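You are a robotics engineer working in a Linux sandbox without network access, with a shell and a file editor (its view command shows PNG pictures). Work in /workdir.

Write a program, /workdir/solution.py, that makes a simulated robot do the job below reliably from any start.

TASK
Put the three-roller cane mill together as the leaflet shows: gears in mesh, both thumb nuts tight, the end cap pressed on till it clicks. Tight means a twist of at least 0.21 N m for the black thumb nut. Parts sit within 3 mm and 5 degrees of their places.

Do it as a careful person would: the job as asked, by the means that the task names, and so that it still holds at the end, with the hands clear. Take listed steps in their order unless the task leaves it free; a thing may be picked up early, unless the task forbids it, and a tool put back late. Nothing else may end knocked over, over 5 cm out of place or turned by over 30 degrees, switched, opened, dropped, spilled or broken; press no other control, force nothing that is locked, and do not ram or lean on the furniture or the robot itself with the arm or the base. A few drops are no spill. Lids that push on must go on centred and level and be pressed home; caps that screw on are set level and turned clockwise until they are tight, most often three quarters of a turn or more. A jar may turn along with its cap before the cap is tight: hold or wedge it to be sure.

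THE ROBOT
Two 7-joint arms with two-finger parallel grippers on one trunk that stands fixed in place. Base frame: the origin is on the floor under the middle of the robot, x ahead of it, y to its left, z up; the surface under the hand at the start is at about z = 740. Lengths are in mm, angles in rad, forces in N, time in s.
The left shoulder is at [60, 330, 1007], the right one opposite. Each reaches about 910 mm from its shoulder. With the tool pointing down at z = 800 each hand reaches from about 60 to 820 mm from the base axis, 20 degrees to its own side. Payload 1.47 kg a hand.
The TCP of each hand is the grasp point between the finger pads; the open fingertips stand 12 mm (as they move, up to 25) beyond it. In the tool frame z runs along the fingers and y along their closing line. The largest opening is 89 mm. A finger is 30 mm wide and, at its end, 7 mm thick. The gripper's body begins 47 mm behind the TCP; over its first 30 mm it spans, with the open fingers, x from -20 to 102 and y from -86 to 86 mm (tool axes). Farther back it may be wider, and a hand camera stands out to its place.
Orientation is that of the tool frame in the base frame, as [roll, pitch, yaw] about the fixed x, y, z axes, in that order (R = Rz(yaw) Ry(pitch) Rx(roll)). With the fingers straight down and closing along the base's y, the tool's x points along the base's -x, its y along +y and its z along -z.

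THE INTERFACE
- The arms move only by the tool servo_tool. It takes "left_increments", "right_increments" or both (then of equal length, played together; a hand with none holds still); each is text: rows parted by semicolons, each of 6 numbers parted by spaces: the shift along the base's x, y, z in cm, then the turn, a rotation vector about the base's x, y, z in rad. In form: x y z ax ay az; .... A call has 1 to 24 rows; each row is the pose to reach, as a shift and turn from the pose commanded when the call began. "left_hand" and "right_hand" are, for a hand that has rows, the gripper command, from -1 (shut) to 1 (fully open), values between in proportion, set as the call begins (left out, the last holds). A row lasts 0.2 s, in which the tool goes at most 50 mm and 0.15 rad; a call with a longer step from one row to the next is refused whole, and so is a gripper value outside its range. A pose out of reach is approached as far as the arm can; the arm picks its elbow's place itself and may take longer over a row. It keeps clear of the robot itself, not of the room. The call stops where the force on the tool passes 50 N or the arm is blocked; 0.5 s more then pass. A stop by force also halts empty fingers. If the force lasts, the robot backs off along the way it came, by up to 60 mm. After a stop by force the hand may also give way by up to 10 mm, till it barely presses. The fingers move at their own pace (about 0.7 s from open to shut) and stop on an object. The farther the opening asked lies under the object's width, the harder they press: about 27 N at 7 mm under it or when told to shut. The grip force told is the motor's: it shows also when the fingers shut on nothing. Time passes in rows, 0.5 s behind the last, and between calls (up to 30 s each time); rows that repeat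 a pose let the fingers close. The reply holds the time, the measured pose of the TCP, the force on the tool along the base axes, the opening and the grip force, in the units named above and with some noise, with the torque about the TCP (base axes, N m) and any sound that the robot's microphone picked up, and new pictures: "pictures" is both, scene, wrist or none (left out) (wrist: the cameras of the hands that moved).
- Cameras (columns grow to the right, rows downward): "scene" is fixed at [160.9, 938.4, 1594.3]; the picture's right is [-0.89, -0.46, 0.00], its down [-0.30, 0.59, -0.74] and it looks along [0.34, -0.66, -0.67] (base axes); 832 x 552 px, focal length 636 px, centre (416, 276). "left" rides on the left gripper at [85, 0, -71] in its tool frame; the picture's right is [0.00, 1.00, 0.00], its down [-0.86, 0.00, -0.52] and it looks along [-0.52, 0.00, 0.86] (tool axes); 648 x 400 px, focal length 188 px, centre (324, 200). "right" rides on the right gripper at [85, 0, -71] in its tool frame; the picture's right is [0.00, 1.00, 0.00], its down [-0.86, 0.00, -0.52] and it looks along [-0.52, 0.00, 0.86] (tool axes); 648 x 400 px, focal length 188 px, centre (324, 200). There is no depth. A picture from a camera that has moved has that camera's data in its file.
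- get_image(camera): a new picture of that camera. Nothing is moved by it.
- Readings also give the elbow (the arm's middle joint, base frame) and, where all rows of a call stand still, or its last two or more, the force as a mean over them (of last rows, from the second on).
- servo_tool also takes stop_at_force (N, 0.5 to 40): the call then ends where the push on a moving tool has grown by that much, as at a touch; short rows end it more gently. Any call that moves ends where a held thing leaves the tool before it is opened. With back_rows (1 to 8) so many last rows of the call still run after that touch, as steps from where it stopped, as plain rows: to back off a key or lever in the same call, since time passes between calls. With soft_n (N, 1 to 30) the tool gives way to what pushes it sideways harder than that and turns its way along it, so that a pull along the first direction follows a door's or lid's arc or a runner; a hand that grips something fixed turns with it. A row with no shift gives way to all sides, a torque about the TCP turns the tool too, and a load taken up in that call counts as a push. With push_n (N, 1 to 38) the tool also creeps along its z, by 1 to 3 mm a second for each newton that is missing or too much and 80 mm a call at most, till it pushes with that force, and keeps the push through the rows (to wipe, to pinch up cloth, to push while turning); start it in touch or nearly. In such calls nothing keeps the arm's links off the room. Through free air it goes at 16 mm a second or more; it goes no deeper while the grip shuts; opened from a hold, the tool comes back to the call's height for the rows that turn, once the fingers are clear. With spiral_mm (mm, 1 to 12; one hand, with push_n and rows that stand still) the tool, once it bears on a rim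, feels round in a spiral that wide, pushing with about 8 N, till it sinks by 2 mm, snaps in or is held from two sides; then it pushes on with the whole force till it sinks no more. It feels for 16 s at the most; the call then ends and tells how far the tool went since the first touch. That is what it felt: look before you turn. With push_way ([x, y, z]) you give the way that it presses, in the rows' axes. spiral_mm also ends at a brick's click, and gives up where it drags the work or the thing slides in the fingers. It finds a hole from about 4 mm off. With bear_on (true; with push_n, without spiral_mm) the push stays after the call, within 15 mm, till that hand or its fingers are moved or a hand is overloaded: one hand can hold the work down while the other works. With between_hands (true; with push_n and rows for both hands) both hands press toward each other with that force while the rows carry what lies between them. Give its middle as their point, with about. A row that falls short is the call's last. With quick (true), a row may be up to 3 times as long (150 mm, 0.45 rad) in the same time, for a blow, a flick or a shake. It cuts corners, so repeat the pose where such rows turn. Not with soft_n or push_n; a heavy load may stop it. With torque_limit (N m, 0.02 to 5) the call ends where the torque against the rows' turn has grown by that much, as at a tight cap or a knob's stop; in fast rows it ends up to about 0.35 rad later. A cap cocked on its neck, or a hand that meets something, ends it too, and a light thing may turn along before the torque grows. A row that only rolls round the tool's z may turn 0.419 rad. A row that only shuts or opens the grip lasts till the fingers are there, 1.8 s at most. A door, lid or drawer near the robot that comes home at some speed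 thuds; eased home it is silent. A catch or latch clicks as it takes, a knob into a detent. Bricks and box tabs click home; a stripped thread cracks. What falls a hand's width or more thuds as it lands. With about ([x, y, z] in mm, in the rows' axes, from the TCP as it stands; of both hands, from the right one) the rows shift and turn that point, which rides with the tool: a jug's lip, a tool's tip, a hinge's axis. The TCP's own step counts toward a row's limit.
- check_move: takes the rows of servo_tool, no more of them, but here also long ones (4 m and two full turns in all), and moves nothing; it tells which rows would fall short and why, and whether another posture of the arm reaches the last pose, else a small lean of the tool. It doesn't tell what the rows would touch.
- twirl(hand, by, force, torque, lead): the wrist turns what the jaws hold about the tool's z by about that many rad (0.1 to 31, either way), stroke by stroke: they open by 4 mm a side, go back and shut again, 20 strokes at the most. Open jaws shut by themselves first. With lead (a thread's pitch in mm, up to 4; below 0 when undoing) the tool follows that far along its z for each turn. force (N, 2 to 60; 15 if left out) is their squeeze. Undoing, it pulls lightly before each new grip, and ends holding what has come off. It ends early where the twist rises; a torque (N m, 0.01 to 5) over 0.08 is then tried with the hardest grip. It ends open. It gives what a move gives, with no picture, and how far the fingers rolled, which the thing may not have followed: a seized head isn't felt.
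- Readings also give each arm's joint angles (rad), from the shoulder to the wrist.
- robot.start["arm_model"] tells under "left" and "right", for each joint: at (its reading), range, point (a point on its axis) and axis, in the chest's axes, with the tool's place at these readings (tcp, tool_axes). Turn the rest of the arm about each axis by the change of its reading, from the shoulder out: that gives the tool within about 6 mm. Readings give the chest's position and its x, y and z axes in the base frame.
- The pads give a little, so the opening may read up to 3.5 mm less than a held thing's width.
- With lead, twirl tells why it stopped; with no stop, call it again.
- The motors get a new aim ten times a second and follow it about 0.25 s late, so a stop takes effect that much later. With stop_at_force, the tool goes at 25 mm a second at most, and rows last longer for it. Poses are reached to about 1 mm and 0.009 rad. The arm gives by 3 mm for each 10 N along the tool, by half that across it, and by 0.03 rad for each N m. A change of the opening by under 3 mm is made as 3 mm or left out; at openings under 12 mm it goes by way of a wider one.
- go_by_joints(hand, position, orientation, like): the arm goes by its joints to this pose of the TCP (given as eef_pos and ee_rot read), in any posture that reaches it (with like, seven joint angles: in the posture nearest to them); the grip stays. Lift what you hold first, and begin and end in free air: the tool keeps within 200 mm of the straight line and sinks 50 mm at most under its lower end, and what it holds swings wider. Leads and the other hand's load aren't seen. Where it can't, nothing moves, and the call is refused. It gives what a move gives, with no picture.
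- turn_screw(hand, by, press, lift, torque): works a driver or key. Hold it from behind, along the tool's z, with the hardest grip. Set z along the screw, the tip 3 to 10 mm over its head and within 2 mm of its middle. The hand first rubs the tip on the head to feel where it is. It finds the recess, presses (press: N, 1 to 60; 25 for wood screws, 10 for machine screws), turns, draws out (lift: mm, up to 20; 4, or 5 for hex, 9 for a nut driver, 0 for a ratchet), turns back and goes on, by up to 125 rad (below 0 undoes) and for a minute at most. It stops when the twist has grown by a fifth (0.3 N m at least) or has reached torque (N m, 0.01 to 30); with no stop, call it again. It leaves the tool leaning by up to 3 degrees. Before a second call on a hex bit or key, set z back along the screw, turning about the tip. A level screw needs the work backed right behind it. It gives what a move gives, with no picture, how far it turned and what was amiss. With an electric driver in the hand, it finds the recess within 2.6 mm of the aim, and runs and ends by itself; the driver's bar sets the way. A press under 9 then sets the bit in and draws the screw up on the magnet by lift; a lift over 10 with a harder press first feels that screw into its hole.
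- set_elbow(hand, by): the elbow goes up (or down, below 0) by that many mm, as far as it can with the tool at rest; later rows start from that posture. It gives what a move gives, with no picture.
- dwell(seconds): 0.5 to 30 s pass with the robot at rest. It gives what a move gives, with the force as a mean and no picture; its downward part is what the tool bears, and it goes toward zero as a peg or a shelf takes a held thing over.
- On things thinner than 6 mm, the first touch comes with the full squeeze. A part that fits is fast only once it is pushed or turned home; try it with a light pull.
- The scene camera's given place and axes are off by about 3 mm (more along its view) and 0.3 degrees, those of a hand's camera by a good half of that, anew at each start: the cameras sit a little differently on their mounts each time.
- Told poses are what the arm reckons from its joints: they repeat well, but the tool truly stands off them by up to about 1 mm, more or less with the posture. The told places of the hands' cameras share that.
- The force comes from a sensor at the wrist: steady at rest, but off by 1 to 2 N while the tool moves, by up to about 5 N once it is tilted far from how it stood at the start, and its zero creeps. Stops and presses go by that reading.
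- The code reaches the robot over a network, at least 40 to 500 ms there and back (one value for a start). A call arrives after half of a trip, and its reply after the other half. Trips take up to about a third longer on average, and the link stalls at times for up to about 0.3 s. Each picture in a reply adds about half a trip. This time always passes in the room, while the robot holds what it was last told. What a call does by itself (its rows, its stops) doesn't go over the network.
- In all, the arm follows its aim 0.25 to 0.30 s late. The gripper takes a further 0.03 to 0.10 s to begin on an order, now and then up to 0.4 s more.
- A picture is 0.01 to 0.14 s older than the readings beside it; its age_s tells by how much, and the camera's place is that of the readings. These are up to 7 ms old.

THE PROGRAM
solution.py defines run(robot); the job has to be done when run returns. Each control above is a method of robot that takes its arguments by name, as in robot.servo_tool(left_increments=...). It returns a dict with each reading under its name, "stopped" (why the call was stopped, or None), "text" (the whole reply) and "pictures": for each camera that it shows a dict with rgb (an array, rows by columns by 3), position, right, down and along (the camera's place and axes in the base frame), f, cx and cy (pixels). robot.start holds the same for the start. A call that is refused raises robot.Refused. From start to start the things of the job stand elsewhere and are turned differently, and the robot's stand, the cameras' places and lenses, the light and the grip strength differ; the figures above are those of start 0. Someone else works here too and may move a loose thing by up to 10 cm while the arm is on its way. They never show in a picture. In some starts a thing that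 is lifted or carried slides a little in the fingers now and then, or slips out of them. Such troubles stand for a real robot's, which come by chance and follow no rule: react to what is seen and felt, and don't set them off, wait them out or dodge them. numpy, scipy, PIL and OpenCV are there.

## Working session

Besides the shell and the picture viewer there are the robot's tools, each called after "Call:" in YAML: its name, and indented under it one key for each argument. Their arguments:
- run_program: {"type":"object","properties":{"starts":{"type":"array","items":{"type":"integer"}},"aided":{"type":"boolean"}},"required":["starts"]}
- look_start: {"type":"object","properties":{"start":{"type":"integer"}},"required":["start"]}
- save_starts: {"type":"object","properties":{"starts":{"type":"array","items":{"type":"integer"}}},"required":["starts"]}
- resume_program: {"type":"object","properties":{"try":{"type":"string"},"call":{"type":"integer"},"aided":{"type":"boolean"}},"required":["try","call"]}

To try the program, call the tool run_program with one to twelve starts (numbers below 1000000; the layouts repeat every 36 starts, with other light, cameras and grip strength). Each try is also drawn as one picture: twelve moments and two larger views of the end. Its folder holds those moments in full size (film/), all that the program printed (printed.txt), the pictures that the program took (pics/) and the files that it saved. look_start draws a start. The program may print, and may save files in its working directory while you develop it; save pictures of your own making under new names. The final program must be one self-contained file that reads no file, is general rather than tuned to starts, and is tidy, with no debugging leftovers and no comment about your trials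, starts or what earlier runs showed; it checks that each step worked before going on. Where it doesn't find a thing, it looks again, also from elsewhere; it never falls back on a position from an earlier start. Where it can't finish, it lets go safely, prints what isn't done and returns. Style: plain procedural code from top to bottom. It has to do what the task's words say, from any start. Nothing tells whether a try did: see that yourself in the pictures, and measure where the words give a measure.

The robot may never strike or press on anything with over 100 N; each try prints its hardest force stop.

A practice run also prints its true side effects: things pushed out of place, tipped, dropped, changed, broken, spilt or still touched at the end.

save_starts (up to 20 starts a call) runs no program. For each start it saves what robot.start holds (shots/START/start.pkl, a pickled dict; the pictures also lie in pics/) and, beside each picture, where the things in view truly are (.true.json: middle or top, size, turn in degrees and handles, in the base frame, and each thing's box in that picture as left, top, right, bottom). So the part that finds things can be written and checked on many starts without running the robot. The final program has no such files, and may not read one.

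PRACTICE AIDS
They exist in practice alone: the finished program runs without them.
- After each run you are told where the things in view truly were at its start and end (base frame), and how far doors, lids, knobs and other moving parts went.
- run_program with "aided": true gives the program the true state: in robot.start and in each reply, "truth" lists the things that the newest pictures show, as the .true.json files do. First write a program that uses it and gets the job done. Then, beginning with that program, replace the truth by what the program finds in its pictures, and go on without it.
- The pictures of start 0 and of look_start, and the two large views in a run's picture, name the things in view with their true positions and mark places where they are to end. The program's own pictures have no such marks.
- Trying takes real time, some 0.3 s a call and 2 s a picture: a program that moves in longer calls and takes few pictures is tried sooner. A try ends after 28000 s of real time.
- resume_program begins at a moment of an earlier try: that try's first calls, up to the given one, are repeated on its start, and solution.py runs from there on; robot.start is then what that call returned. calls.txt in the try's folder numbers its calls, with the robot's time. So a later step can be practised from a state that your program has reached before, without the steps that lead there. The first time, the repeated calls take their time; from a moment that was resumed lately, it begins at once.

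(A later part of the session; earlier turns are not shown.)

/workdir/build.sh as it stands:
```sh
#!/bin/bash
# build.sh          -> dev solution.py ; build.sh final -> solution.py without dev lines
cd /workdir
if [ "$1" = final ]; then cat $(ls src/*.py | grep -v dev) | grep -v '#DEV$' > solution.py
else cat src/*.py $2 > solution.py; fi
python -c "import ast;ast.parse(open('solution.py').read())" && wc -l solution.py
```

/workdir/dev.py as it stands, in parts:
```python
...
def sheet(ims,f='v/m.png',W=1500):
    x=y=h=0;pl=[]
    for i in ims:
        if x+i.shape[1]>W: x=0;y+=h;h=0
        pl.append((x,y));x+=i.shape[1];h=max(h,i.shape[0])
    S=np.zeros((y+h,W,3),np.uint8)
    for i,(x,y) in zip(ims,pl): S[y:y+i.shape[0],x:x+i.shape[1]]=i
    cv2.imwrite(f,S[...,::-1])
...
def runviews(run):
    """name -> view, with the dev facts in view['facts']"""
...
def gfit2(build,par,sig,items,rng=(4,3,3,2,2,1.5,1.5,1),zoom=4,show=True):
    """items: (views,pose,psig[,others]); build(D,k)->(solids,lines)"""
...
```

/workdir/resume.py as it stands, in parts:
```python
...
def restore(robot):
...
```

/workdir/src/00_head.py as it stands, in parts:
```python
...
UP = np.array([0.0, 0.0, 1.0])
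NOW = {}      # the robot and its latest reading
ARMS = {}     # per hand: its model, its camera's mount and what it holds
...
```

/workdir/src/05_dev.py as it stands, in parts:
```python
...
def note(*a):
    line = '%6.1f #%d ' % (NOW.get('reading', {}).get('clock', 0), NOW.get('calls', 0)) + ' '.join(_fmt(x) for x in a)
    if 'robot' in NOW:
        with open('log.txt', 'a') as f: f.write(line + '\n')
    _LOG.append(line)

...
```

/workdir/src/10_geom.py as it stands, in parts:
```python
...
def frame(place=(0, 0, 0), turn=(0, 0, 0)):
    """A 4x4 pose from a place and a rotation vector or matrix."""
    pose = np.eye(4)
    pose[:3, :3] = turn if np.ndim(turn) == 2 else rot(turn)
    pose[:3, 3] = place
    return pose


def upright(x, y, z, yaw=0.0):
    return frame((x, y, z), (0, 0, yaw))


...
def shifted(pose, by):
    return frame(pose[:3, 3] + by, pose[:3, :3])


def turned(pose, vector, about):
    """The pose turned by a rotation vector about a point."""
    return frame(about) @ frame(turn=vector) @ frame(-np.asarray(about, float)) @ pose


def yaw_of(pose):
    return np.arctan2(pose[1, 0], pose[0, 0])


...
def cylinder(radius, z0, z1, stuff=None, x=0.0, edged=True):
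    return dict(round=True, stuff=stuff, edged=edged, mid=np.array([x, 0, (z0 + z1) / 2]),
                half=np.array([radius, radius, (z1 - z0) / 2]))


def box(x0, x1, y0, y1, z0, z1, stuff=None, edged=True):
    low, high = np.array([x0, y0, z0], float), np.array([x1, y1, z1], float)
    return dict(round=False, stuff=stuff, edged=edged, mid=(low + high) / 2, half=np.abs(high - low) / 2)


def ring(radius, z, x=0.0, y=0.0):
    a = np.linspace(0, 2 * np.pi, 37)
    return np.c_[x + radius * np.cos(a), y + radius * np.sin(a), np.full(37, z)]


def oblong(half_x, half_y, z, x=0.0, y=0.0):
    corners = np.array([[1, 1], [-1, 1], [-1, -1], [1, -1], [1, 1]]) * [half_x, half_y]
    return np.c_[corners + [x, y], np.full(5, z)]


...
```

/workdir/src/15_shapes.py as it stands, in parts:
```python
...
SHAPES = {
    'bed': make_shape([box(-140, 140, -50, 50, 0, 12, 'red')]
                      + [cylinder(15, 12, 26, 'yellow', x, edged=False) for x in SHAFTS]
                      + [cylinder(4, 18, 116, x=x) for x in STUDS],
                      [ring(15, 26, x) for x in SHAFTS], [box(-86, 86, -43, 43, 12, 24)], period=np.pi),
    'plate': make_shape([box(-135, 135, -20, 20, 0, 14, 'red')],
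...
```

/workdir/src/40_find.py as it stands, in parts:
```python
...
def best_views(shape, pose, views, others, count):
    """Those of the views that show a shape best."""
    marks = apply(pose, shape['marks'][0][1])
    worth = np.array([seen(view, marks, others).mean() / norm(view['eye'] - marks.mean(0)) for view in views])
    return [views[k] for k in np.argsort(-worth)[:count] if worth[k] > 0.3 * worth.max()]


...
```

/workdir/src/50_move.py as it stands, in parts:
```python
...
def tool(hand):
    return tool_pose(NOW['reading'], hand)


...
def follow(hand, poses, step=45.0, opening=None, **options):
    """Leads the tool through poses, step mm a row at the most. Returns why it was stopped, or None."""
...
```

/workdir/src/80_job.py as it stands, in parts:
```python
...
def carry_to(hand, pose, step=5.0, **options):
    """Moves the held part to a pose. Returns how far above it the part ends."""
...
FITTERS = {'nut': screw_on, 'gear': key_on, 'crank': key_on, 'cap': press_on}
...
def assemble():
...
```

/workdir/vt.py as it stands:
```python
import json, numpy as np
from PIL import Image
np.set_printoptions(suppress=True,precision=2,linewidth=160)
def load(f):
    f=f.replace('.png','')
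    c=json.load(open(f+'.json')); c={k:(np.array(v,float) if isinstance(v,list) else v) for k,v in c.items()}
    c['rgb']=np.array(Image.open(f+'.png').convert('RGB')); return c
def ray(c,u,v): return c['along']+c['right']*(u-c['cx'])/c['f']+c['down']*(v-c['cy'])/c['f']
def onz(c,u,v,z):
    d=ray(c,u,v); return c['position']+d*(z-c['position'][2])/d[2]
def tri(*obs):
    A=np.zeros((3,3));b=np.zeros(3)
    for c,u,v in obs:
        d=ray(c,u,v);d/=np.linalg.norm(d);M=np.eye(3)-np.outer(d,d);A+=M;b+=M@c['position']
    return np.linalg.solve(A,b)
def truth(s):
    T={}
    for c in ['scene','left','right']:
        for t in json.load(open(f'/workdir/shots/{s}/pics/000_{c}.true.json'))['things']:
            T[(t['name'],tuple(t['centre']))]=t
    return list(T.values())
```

View /workdir/v/m.png

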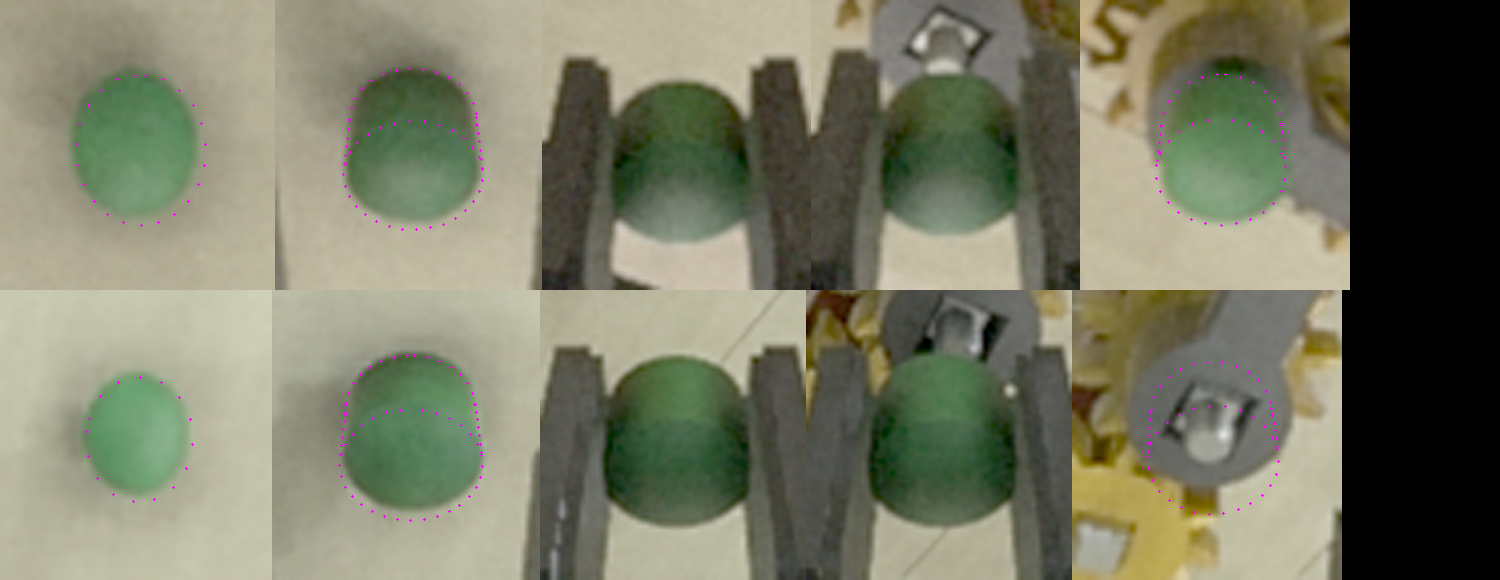

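```bash
cd /workdir && ./lg 011_start7 '.' 200 | grep -v 'resurvey\|find ' | grep -B28 -A14 'TROUBLE the bush does not' | cut -c1-190
```

```text
 251.9 #118 L 6 <399.6 632.9 798.1|179.8 0.0 -60.2> err [0.71,0.36,0.34] F [0.0,0.4,0.6] op 45.60 0.00  
 251.9 #119 view 2 bush <398.7 632.3 739.9|-0.0 0.0 -60.0> [-0.23,-0.24,-0.36] like 0.80 1.00
 254.6 #120 L 7 <398.2 631.9 776.7|-179.5 -0.3 -60.2> err [-0.45,-0.4,-0.43] F [0.1,0.4,0.7] op 45.60 0.20  
 255.8 #121 L 2 <399.0 632.4 777.1|179.9 0.1 -59.7> err [0.35,0.1,-0.03] F [0.4,0.4,0.7] op 32.10 23.30  
 257.2 #122 L 3 <399.0 632.3 789.4|179.8 0.1 -59.7> err [0.0,-0.1,0.3] F [0.1,0.1,0.0] op 32.10 23.40  
 260.8 #123 L 12 <562.2 376.4 923.8|179.8 0.3 -110.3> err [-0.15,-0.41,-0.24] F [0.1,0.2,-0.1] op 32.10 23.40  
 260.8 #124 mill <532.1 297.5 738.5|-0.0 0.0 -95.4> moved [-0.52,-0.14,-0.83] share 0.61 edges 0.62
 260.8 #124 held bush change [-0.57,0.02,-0.02] [-0.04,-0.23,0.0] share 0.67 edges [0.54]
 263.6 #125 L 7 <531.8 297.4 947.6|-179.9 -0.2 -110.0> err [-0.16,0.39,0.11] F [0.3,0.3,0.1] op 32.10 23.30  
 263.6 #126 mill <532.4 297.6 738.6|-0.0 0.0 -95.3> moved [0.28,0.06,0.08] share 0.59 edges 0.58
 263.6 #126 held bush change [0.03,0.05,-0.06] [-0.12,-0.25,0.0] share 0.65 edges [0.52]
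 265.7 #127 L 3 <532.8 297.2 936.5|-179.9 -0.2 -110.0> err [0.52,-0.05,0.06] F [0.3,0.3,0.0] op 32.10 24.20  
 274.2 #129 L 34 <532.0 297.2 872.9|179.9 -0.7 -110.0> err [-0.28,-0.05,4.22] F [-0.2,0.2,1.0] op 32.10 23.40 TOUCH10
 274.2 #129 PUSH bush left 2.22 side [-0.44,-0.18]
 291.6 #130 L 4 <529.2 296.1 873.0|-179.1 0.7 -110.1> err [-2.8,-1.1,0.1] F [0.7,-0.5,8.3] op 32.10 23.70  the left tool went since the first touch: [-2.9,-1.1,0.1]
 291.6 #130 SPIRAL left 2.33 side [-2.34,-0.67]
 293.0 #131 L 3 <530.0 296.5 872.7|-179.6 0.4 -110.0> err [-2.28,-0.75,4.02] F [0.7,1.0,1.8] op 32.10 23.30 TOUCH3
 293.0 #131 PUSH bush left 2.03 side [-1.91,-0.32]
 310.4 #132 L 4 <528.2 296.8 873.0|-178.4 0.6 -108.7> err [-1.8,0.3,0.3] F [9.4,-2.6,4.6] op 32.10 23.10  the left tool went since the first touch: [-1.9,0.5,0.2]
 310.4 #132 SPIRAL left 2.34 side [-2.95,-0.12]
 311.8 #133 L 3 <529.2 296.8 872.9|-179.4 0.1 -109.2> err [-3.08,-0.45,4.22] F [1.5,0.5,1.4] op 32.10 23.30 TOUCH3
 311.8 #133 PUSH bush left 2.22 side [-2.65,-0.24]
 329.1 #134 L 4 <528.0 297.2 872.8|-177.9 0.5 -109.0> err [-1.2,0.4,-0.1] F [10.5,-5.5,7.2] op 32.10 23.30  the left tool went since the first touch: [-1.8,0.3,0.3]
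 329.1 #134 SPIRAL left 2.15 side [-2.85,0.09]
 330.5 #135 L 3 <529.0 297.4 873.1|-178.9 0.0 -109.6> err [-3.28,0.15,4.42] F [1.3,-0.2,1.2] op 32.10 23.60 TOUCH3
 330.5 #135 PUSH bush left 2.43 side [-2.55,0.17]
 347.9 #136 L 4 <528.1 296.8 873.0|-178.3 0.3 -108.8> err [-0.9,-0.6,-0.1] F [5.7,0.4,7.2] op 32.10 23.30  the left tool went since the first touch: [-1.4,-0.6,0.0]
 347.9 #136 SPIRAL left 2.34 side [-3.05,-0.36]
 347.9 #136 TROUBLE the bush does not go in
 350.0 #137 L 7 <524.4 296.5 927.9|-178.8 -0.1 -108.8> err [-3.7,-0.3,-5.1] F [0.8,0.4,0.1] op 32.10 23.50  
 355.5 #138 L 22 <351.8 -191.9 816.3|-180.0 -0.1 -165.0> err [0.11,0.22,-0.78] F [0.5,0.2,-0.1] op 32.10 24.00  
 355.5 #139 held bush change [0.11,-0.03,0.01] [0.03,-0.2,0.0] share 0.60 edges [0.52]
 357.1 #140 L 2 <351.7 -192.5 783.6|-180.0 -0.8 -164.5> err [-0.22,-0.46,0.51] F [0.3,0.4,0.0] op 32.10 23.70  
 360.0 #141 L 10 <352.1 -192.5 776.9|-180.0 -0.8 -164.5> err [0.18,-0.46,2.81] F [0.3,-0.1,0.8] op 32.10 23.60 TOUCH10
 361.4 #142 L 2 <352.1 -192.5 776.9|-180.0 -0.8 -164.5> err [0.0,0.0,0.0] F [0.2,0.0,0.7] op 46.10 0.00  
 362.8 #143 L 3 <351.6 -192.0 826.9|-180.0 -0.8 -164.5> err [-0.5,0.5,0.0] F [0.4,0.0,0.6] op 46.10 0.00  
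 370.4 #145 L 30 <349.8 529.7 1067.1|179.8 0.1 34.3> err [-0.3,-0.3,0.1] F [0.3,0.1,0.6] op 46.10 0.10  
 374.4 #146 R 15 <569.8 -129.9 1059.7|-179.9 -14.3 0.0> err [-0.2,0.1,-0.3] F [-0.7,0.2,-0.1] op 88.80 0.10  
 378.8 #148 R 15 <350.1 -530.1 1066.5|179.9 0.1 -34.6> err [0.0,-0.1,-0.5] F [0.0,-0.1,-0.3] op 88.80 0.00  
 382.7 #149 L 15 <539.9 109.5 1060.1|-180.0 -14.3 0.3> err [-0.1,-0.5,0.1] F [0.3,0.2,0.6] op 46.10 0.00  
 386.4 #151 L 8 <600.0 400.5 1060.1|180.0 -14.4 0.0> err [0.0,0.5,0.1] F [0.3,0.4,0.5] op 46.10 0.10  
 389.2 #153 L 8 <519.6 649.6 1059.7|-180.0 -14.4 -0.1> err [-0.4,-0.4,-0.3] F [0.5,0.4,0.5] op 46.30 0.00  
 389.2 #154 mill <531.3 297.9 740.9|-0.0 0.0 -95.5> moved [-1.06,0.36,2.29] share 0.52 edges 0.52
```

```bash
cd /workdir && cat > /tmp/x1.py <<'E'
def screw_on(hand, seat):
    held = ARMS[hand]['held']
    def at(): return (tool(hand) @ held['grip'] - seat)[:3, 3]
    for off in ((0,0),(1,0),(-1,0),(0,1),(0,-1),(2,0),(-2,0),(0,2),(0,-2),(0,0)):
        p = shifted(seat, [*off, 0])
        carry_to(hand, shifted(p, UP * 12), 2); carry_to(hand, shifted(p, UP * 12), 2)
        carry_to(hand, p, 1.0, stop_at_force=4); a = at()
        start = tool(hand); axis = (start @ held['grip'])[:3, 3]
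        follow(hand, [turned(start, -UP * a, axis) for a in np.arange(0.1, 1.81, 0.1)], push_n=5, torque_limit=0.3)
        b = at(); T = NOW['reading'][hand + '_torque']; F = NOW['reading'][hand + '_force']
        s = follow(hand, [shifted(tool(hand), UP * 8)], 1, stop_at_force=10)
        c = at(); note('EXP', off, 'touch', a, 'turned', b, F, T, 'pull', c, bool(s), NOW['reading'][hand + '_force'])
        if s:
            start = tool(hand); axis = (start @ held['grip'])[:3, 3]
            follow(hand, [turned(start, UP * a, axis) for a in np.arange(0.1, 2.41, 0.1)])
            s = follow(hand, [shifted(tool(hand), UP * 8)], 1, stop_at_force=10)
            note('EXP   undone', at(), bool(s))
            if s: break
    raise SystemExit
FITTERS['nut'] = screw_on
def run(robot):
    restore(robot)
    try: assemble()
    except SystemExit: pass
E
python resume.py 011_start3:205 /tmp/x1.py; ls runs/011_start*/state* | tr '\n' ' ' | sed 's/runs\/011_start//g; s/\/state_/:/g; s/.pkl//g'
```

```text
1492 solution.py
0:012 0:028 0:044 0:061 0:079 0:097 0:117 0:135 0:152 0:169 0:193 0:216 0:237 0:273 0:310 0:333 0:354 3:012 3:028 3:044 3:060 3:078 3:096 3:117 3:122 3:149 3:165 3:181 3:205 3:226 3:247 3:269 3:292 3:320 3:341 5:012 5:028 5:044 5:060 5:077 5:095 5:116 5:134 5:151 5:182 5:206 5:229 5:265 5:287 5:325 5:342 5:353 5:373 7:011 7:027 7:043 7:060 7:078 7:095 7:115 7:143 7:173 7:178 7:204 7:221 7:245 7:268 7:290 7:311 7:332 7:348 7:359 7:380 
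```

Call:
resume_program:
  try: "011_start3"
  call: 205
  aided: true

```text
start 3: the program ran to its end; ended at 732 s after 68 calls; force stops 0; side effects: cm nut1 is still touched; picture: runs/012_start3/film.png
truly, at the start (base frame, mm): red mill bed middle [532.0, 103.0, 798.0], turned -89.0 degrees; pale short roller middle [521.0, 308.0, 799.0], turned 11.0 degrees; brass bush middle [378.0, 458.0, 751.0], turned 116.0 degrees; yellow gear middle [662.0, 69.0, 746.0], turned -54.0 degrees; dark long roller middle [478.0, 380.0, 810.0], turned -175.0 degrees; brass bush middle [524.0, 486.0, 751.0], turned -116.0 degrees; yellow gear middle [555.0, -115.0, 746.0], turned 41.0 degrees; pale short roller middle [748.0, 526.0, 799.0], turned -80.0 degrees; brass bush middle [684.0, 331.0, 751.0], turned 84.0 degrees; yellow gear middle [685.0, -333.0, 746.0], turned -110.0 degrees; aluminium pillar middle [682.0, 275.0, 777.0], turned 108.0 degrees; aluminium pillar middle [651.0, 216.0, 777.0], turned 158.0 degrees; red bridge plate middle [413.0, 115.0, 747.0], turned -88.0 degrees; mill crank middle [417.0, -73.0, 767.0], turned 175.0 degrees; black thumb nut middle [326.0, 109.0, 747.0], turned -175.0 degrees; black thumb nut middle [537.0, -192.0, 747.0], turned 49.0 degrees
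truly, at the end (base frame, mm): red mill bed middle [532.0, 102.0, 798.0], turned -89.0 degrees; pale short roller middle [531.0, 151.0, 815.0], turned -18.0 degrees; brass bush middle [531.0, 150.0, 846.0], turned 46.0 degrees; yellow gear middle [662.0, 69.0, 746.0], turned -54.0 degrees; dark long roller middle [532.0, 102.0, 826.0], turned 156.0 degrees; brass bush middle [532.0, 102.0, 846.0], turned -168.0 degrees; yellow gear middle [555.0, -115.0, 746.0], turned 41.0 degrees; pale short roller middle [533.0, 54.0, 815.0], turned -152.0 degrees; brass bush middle [533.0, 54.0, 846.0], turned 121.0 degrees; yellow gear middle [685.0, -333.0, 746.0], turned -110.0 degrees; aluminium pillar middle [534.0, -16.0, 797.0], turned 80.0 degrees; aluminium pillar middle [529.0, 220.0, 797.0], turned 160.0 degrees; red bridge plate middle [532.0, 102.0, 841.0], turned -89.0 degrees; mill crank middle [417.0, -73.0, 767.0], turned 175.0 degrees; black thumb nut middle [529.0, 220.0, 855.0], turned -142.0 degrees; black thumb nut middle [534.0, -16.0, 862.0], turned -27.0 degrees
```

```bash
cd /workdir && ./lg 012_start3 'EXP|held|mill' 220
```

```text
 577.0 #214 mill <530.9 100.3 740.6|-0.0 0.0 -88.7> moved [0.16,-0.54,0.35] share 0.68 edges 0.57
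 577.0 #214 held nut change [-3.16,-0.01,0.03] [-0.01,0.07,-0.0] share 0.54 edges [0.56]
 579.5 #216 mill <530.9 100.3 740.5|-0.0 0.0 -88.7> moved [-0.05,0.01,-0.04] share 0.64 edges 0.58
 579.5 #216 held nut change [0.02,-0.03,0.09] [-0.0,0.23,0.0] share 0.56 edges [0.55]
 592.6 #222 EXP (0,0) touch [0.3,-0.41,7.16] turned [0.04,-1.19,7.09] [0.6,0.3,3.9] [-0.01,-0.04,0.02] pull [0.29,-0.4,12.18] False [0.2,0.3,-0.5]
 605.9 #227 EXP (1,0) touch [0.42,1.96,6.48] turned [-0.8,1.62,5.97] [-5.1,4.4,4.5] [-0.09,0.07,0.05] pull [-0.83,1.57,6.06] True [-5.3,3.6,-0.8]
 613.9 #229 EXP   undone [0.5,0.47,14.17] False
 625.5 #234 EXP (-1,0) touch [0.58,0.8,6.26] turned [-1.38,1.45,5.97] [-2.1,4.8,5.0] [-0.07,0.06,0.03] pull [-1.32,1.39,5.97] True [-2.0,4.5,-2.4]
 633.3 #236 EXP   undone [-0.53,0.66,14.07] False
 644.9 #241 EXP (0,1) touch [0.54,0.61,6.37] turned [-1.53,1.46,5.88] [-5.0,3.7,5.2] [-0.08,-0.01,0.06] pull [-1.59,1.55,5.88] True [-2.4,1.1,-3.3]
 652.7 #243 EXP   undone [-0.19,1.04,13.57] False
 663.9 #248 EXP (0,-1) touch [0.3,0.15,5.98] turned [-1.98,1.3,5.58] [-4.9,5.8,3.9] [0.06,0.21,0.08] pull [-1.99,1.27,5.57] False [-1.8,3.5,-6.6]
 679.7 #253 EXP (2,0) touch [0.53,0.81,5.91] turned [-0.69,1.53,5.58] [-7.4,5.2,4.5] [0.08,0.15,0.06] pull [-0.8,1.54,5.66] False [-1.6,1.6,-9.2]
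 693.1 #258 EXP (-2,0) touch [0.96,0.58,14.36] turned [-1.87,0.89,13.05] [-11.9,9.9,5.7] [0.14,0.31,0.1] pull [-1.79,0.91,13.14] False [-6.8,5.5,-7.1]
 706.4 #263 EXP (0,2) touch [1.32,-0.18,13.95] turned [-1.66,0.74,13.24] [-12.6,8.1,5.8] [0.18,0.36,0.1] pull [-1.62,0.76,13.23] False [-7.2,3.1,-7.4]
 719.2 #268 EXP (0,-2) touch [1.62,-0.28,13.96] turned [-1.82,0.74,13.36] [-10.3,7.8,5.7] [0.06,0.34,0.1] pull [-1.88,0.87,13.44] False [-6.5,3.6,-6.9]
 732.3 #273 EXP (0,0) touch [1.77,-0.28,14.18] turned [-1.62,0.76,13.45] [-7.5,5.4,4.5] [0.04,0.27,0.08] pull [-1.6,0.73,13.54] False [-3.8,2.2,-6.4]
```

```bash
cd /workdir && cat > t.py <<'E'
from dev import *
items=[];caps=[]
for r,tilt in (('011_start3',5),('011_start0',5),('011_start5',0),('011_start7',5)):
    V=runviews(r); K=sorted(V); last=[k for k in K if any(t['kind']=='crank' and 'seat' not in t for t in V[k]['facts']['things'])]
    k0={'3':297,'0':315,'5':330,'7':336}[r[-1]]
    c=[t for t in V[k0]['facts']['things'] if t['kind']=='crank'][0]['pose']
    p=upright(c[0,3],c[1,3],740+(1.3 if tilt else 0),yaw_of(c))@frame(turn=(0,np.radians(tilt),0))
    oth=[(SHAPES[t['kind']],t['pose']) for t in V[k0]['facts']['things'] if t['kind'] not in('crank','block')]
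    vs=[V[k] for k in K if 150<k<=k0 and 'left' in V[k]['name']]
    vs=best_views(SHAPES['crank'],p,vs,oth,6); print([v['name'] for v in vs])
    items.append((vs,p,[3,3,.3,.001,.01 if tilt else .001,.03],oth,2))
def build(D,k):
    return [box(14,112,-D['w'],D['w'],D['z0'],D['z1']),cylinder(D['r'],0,D['h']),cylinder(D['hr'],D['ha'],D['hb'],x=D['L']),cylinder(8.5,16,61,x=D['L'],edged=False)],[oblong(D['s'],D['s'],D['h']),ring(D['tr'],D['tz'],D['L'])]
sheet(gfit2(build,dict(w=8,z0=10,z1=16,r=15,h=18,hr=11,ha=40,hb=48,L=120,s=6.9,tr=8.5,tz=62),{'*':1.5,'ha':1e-7,'hb':1e-7},items,zoom=2.5)[:14])
E
python t.py
```

```text
['295_left', '297_left', '230_left', '214_left', '216_left', '260_left']
['195_left', '313_left', '220_left', '315_left', '197_left', '239_left']
['330_left', '169_left', '250_left', '328_left', '161_left', '208_left']
['336_left', '294_left', '334_left', '254_left', '223_left', '256_left']
w=7.77(0.03) z0=10.77(0.15) z1=17.18(0.13) r=14.85(0.04) h=17.85(0.13) hr=12.23(0.07) ha=40.00(0.00) hb=48.00(0.00) L=118.18(0.11) s=6.55(0.06) tr=9.05(0.08) tz=61.68(0.19) rms 0.37
   0 [1.66 0.27 0.65] [ 0.   -0.42 -0.09]
   1 [ 1.24 -0.08  0.2 ] [-0.   -0.25  0.03]
   2 [ 1.11  0.01 -0.06] [ 0.02  0.01 -0.07]
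   3 [ 0.26 -0.7  -0.55] [ 0.01  0.26 -0.13]
```

View /workdir/v/m.png

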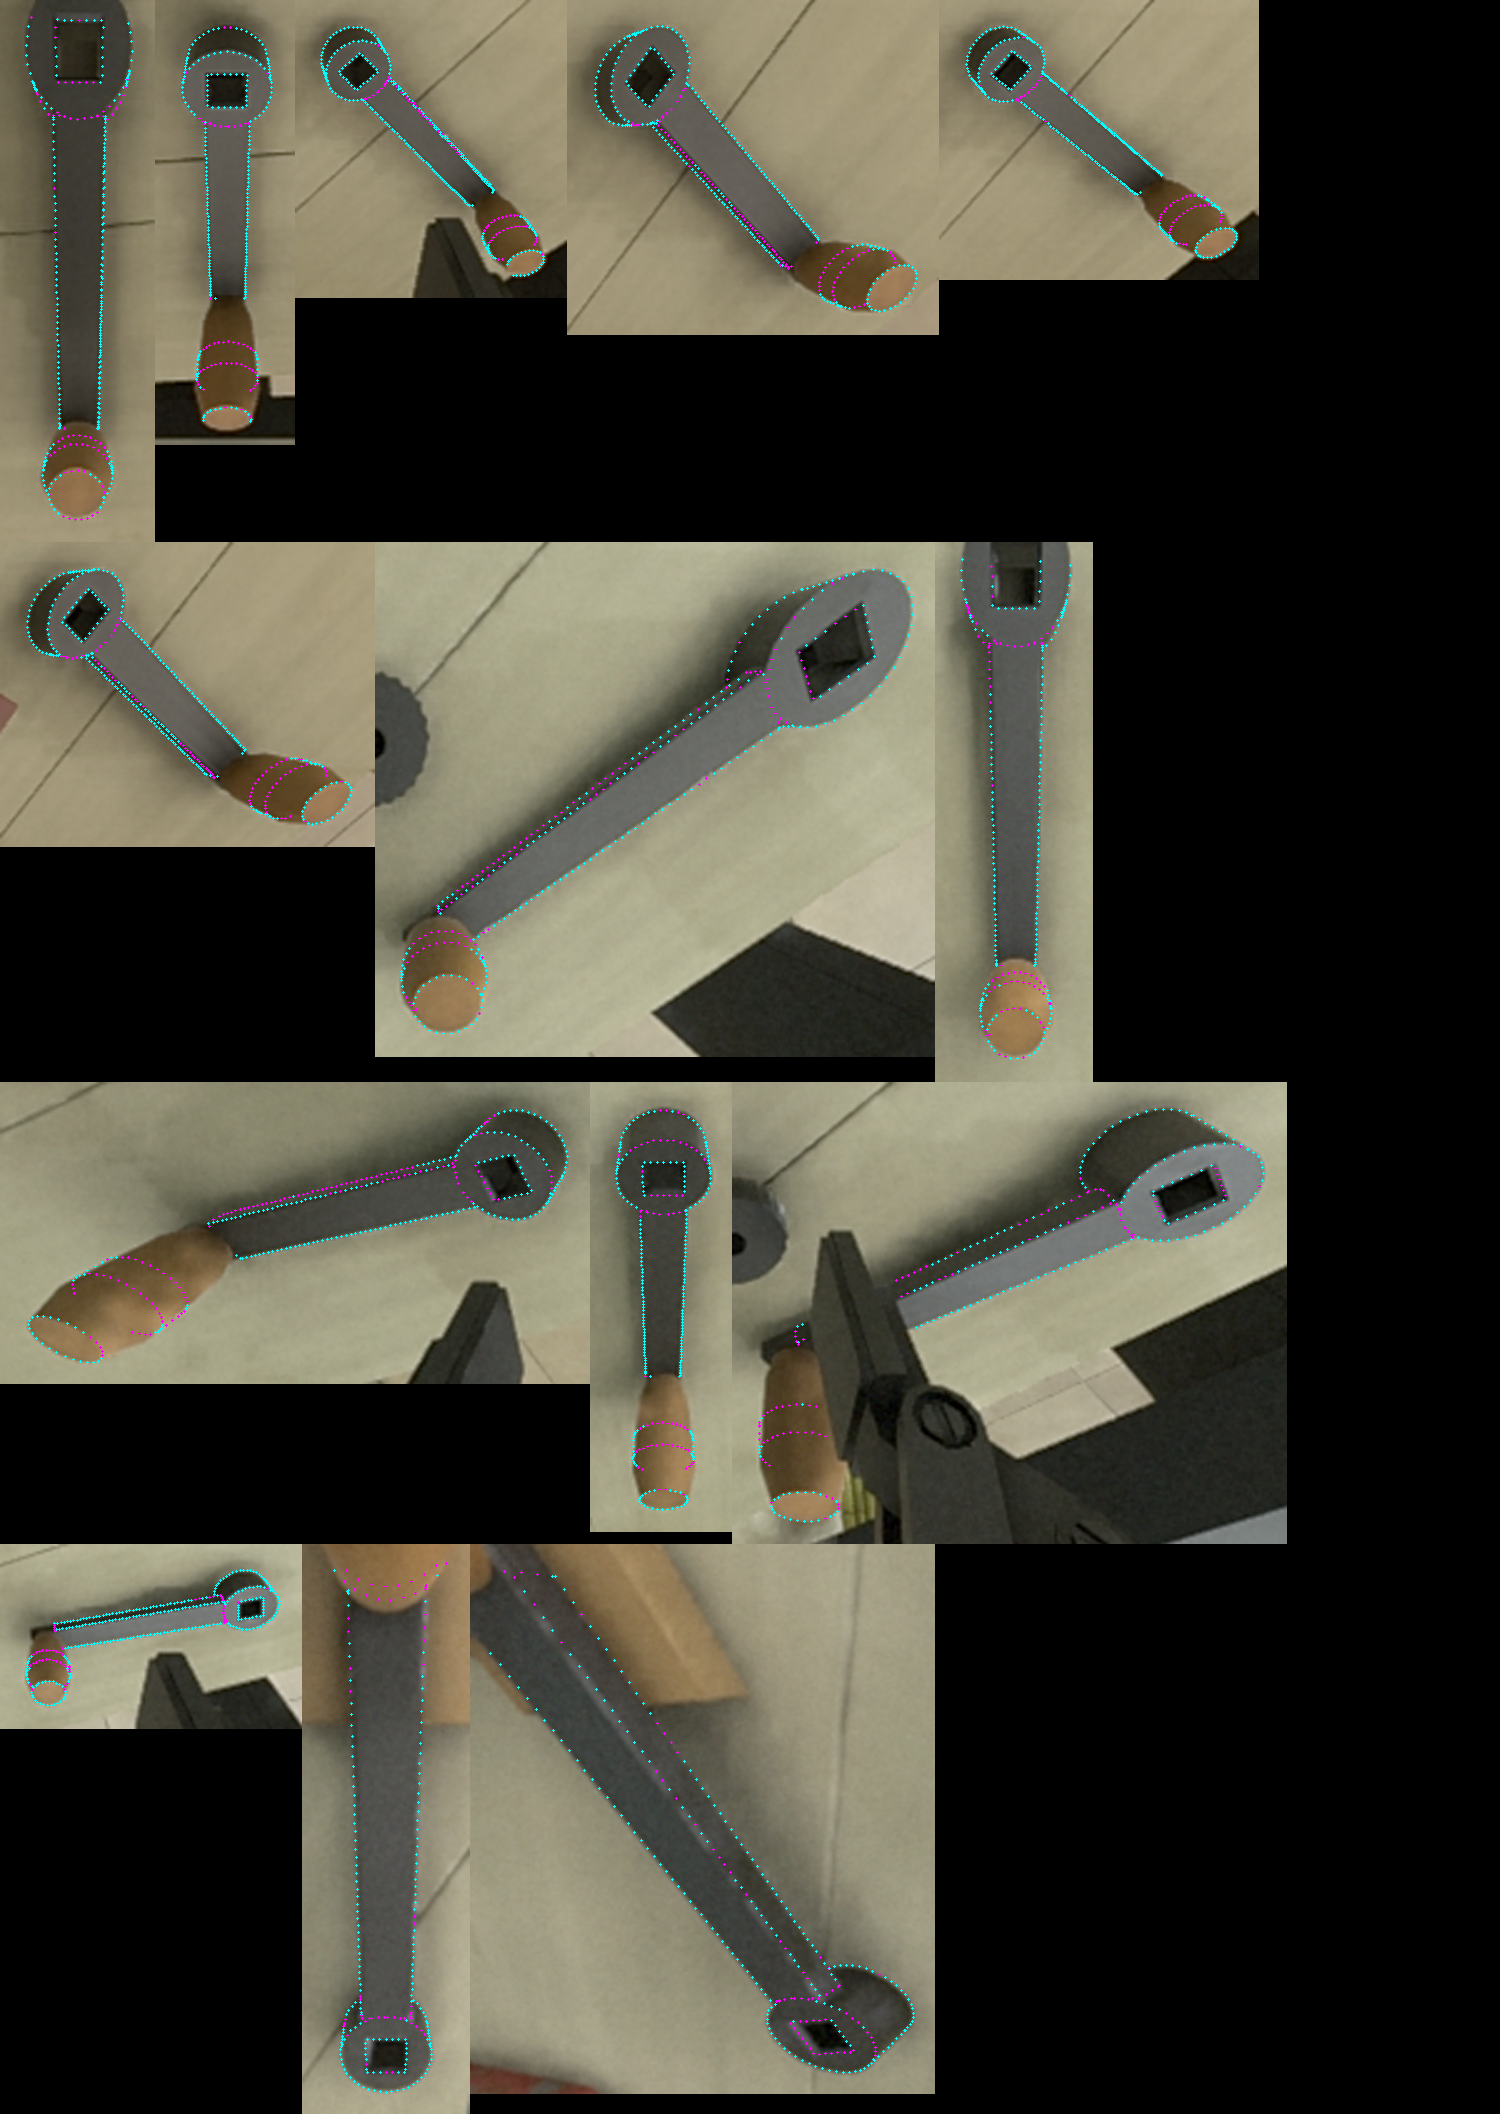

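```bash
cd /workdir && cat > t.py <<'E'
from dev import *
items=[]
for r,k0 in (('011_start3',325),('011_start0',338),('011_start5',330),('011_start7',336)):
    V=runviews(r); K=sorted(V)
    c=[t for t in V[k0]['facts']['things'] if t['kind']=='cap'][0]['pose']
    p=upright(c[0,3],c[1,3],740)
    oth=[(SHAPES[t['kind']],t['pose']) for t in V[k0]['facts']['things'] if t['kind'] not in('cap','block')]
    vs=[V[k] for k in K if 150<k<=k0 and V[k0]['name'][4:] in V[k]['name']]
    vs=best_views(SHAPES['cap'],p,vs,oth,4)
    items.append((vs,p,[3,3,.3,.001,.001,.001],oth,2))
def build(D,k):
    return [cylinder(D['r'],D['z0'],D['h'])],[]
sheet(gfit2(build,dict(r=11,z0=0,h=13),{'*':1.5},items,zoom=4))
E
python t.py
```

```text
r=10.82(0.05) z0=-0.13(0.22) h=13.58(0.19) rms 0.34
   0 [-0.29  0.11 -0.08] [ 0.  0. -0.]
   1 [-0.11 -0.97  0.43] [0. 0. 0.]
   2 [1.37 0.2  0.34] [-0.  0.  0.]
   3 [ 0.15 -0.72 -0.67] [-0.  0. -0.]
```

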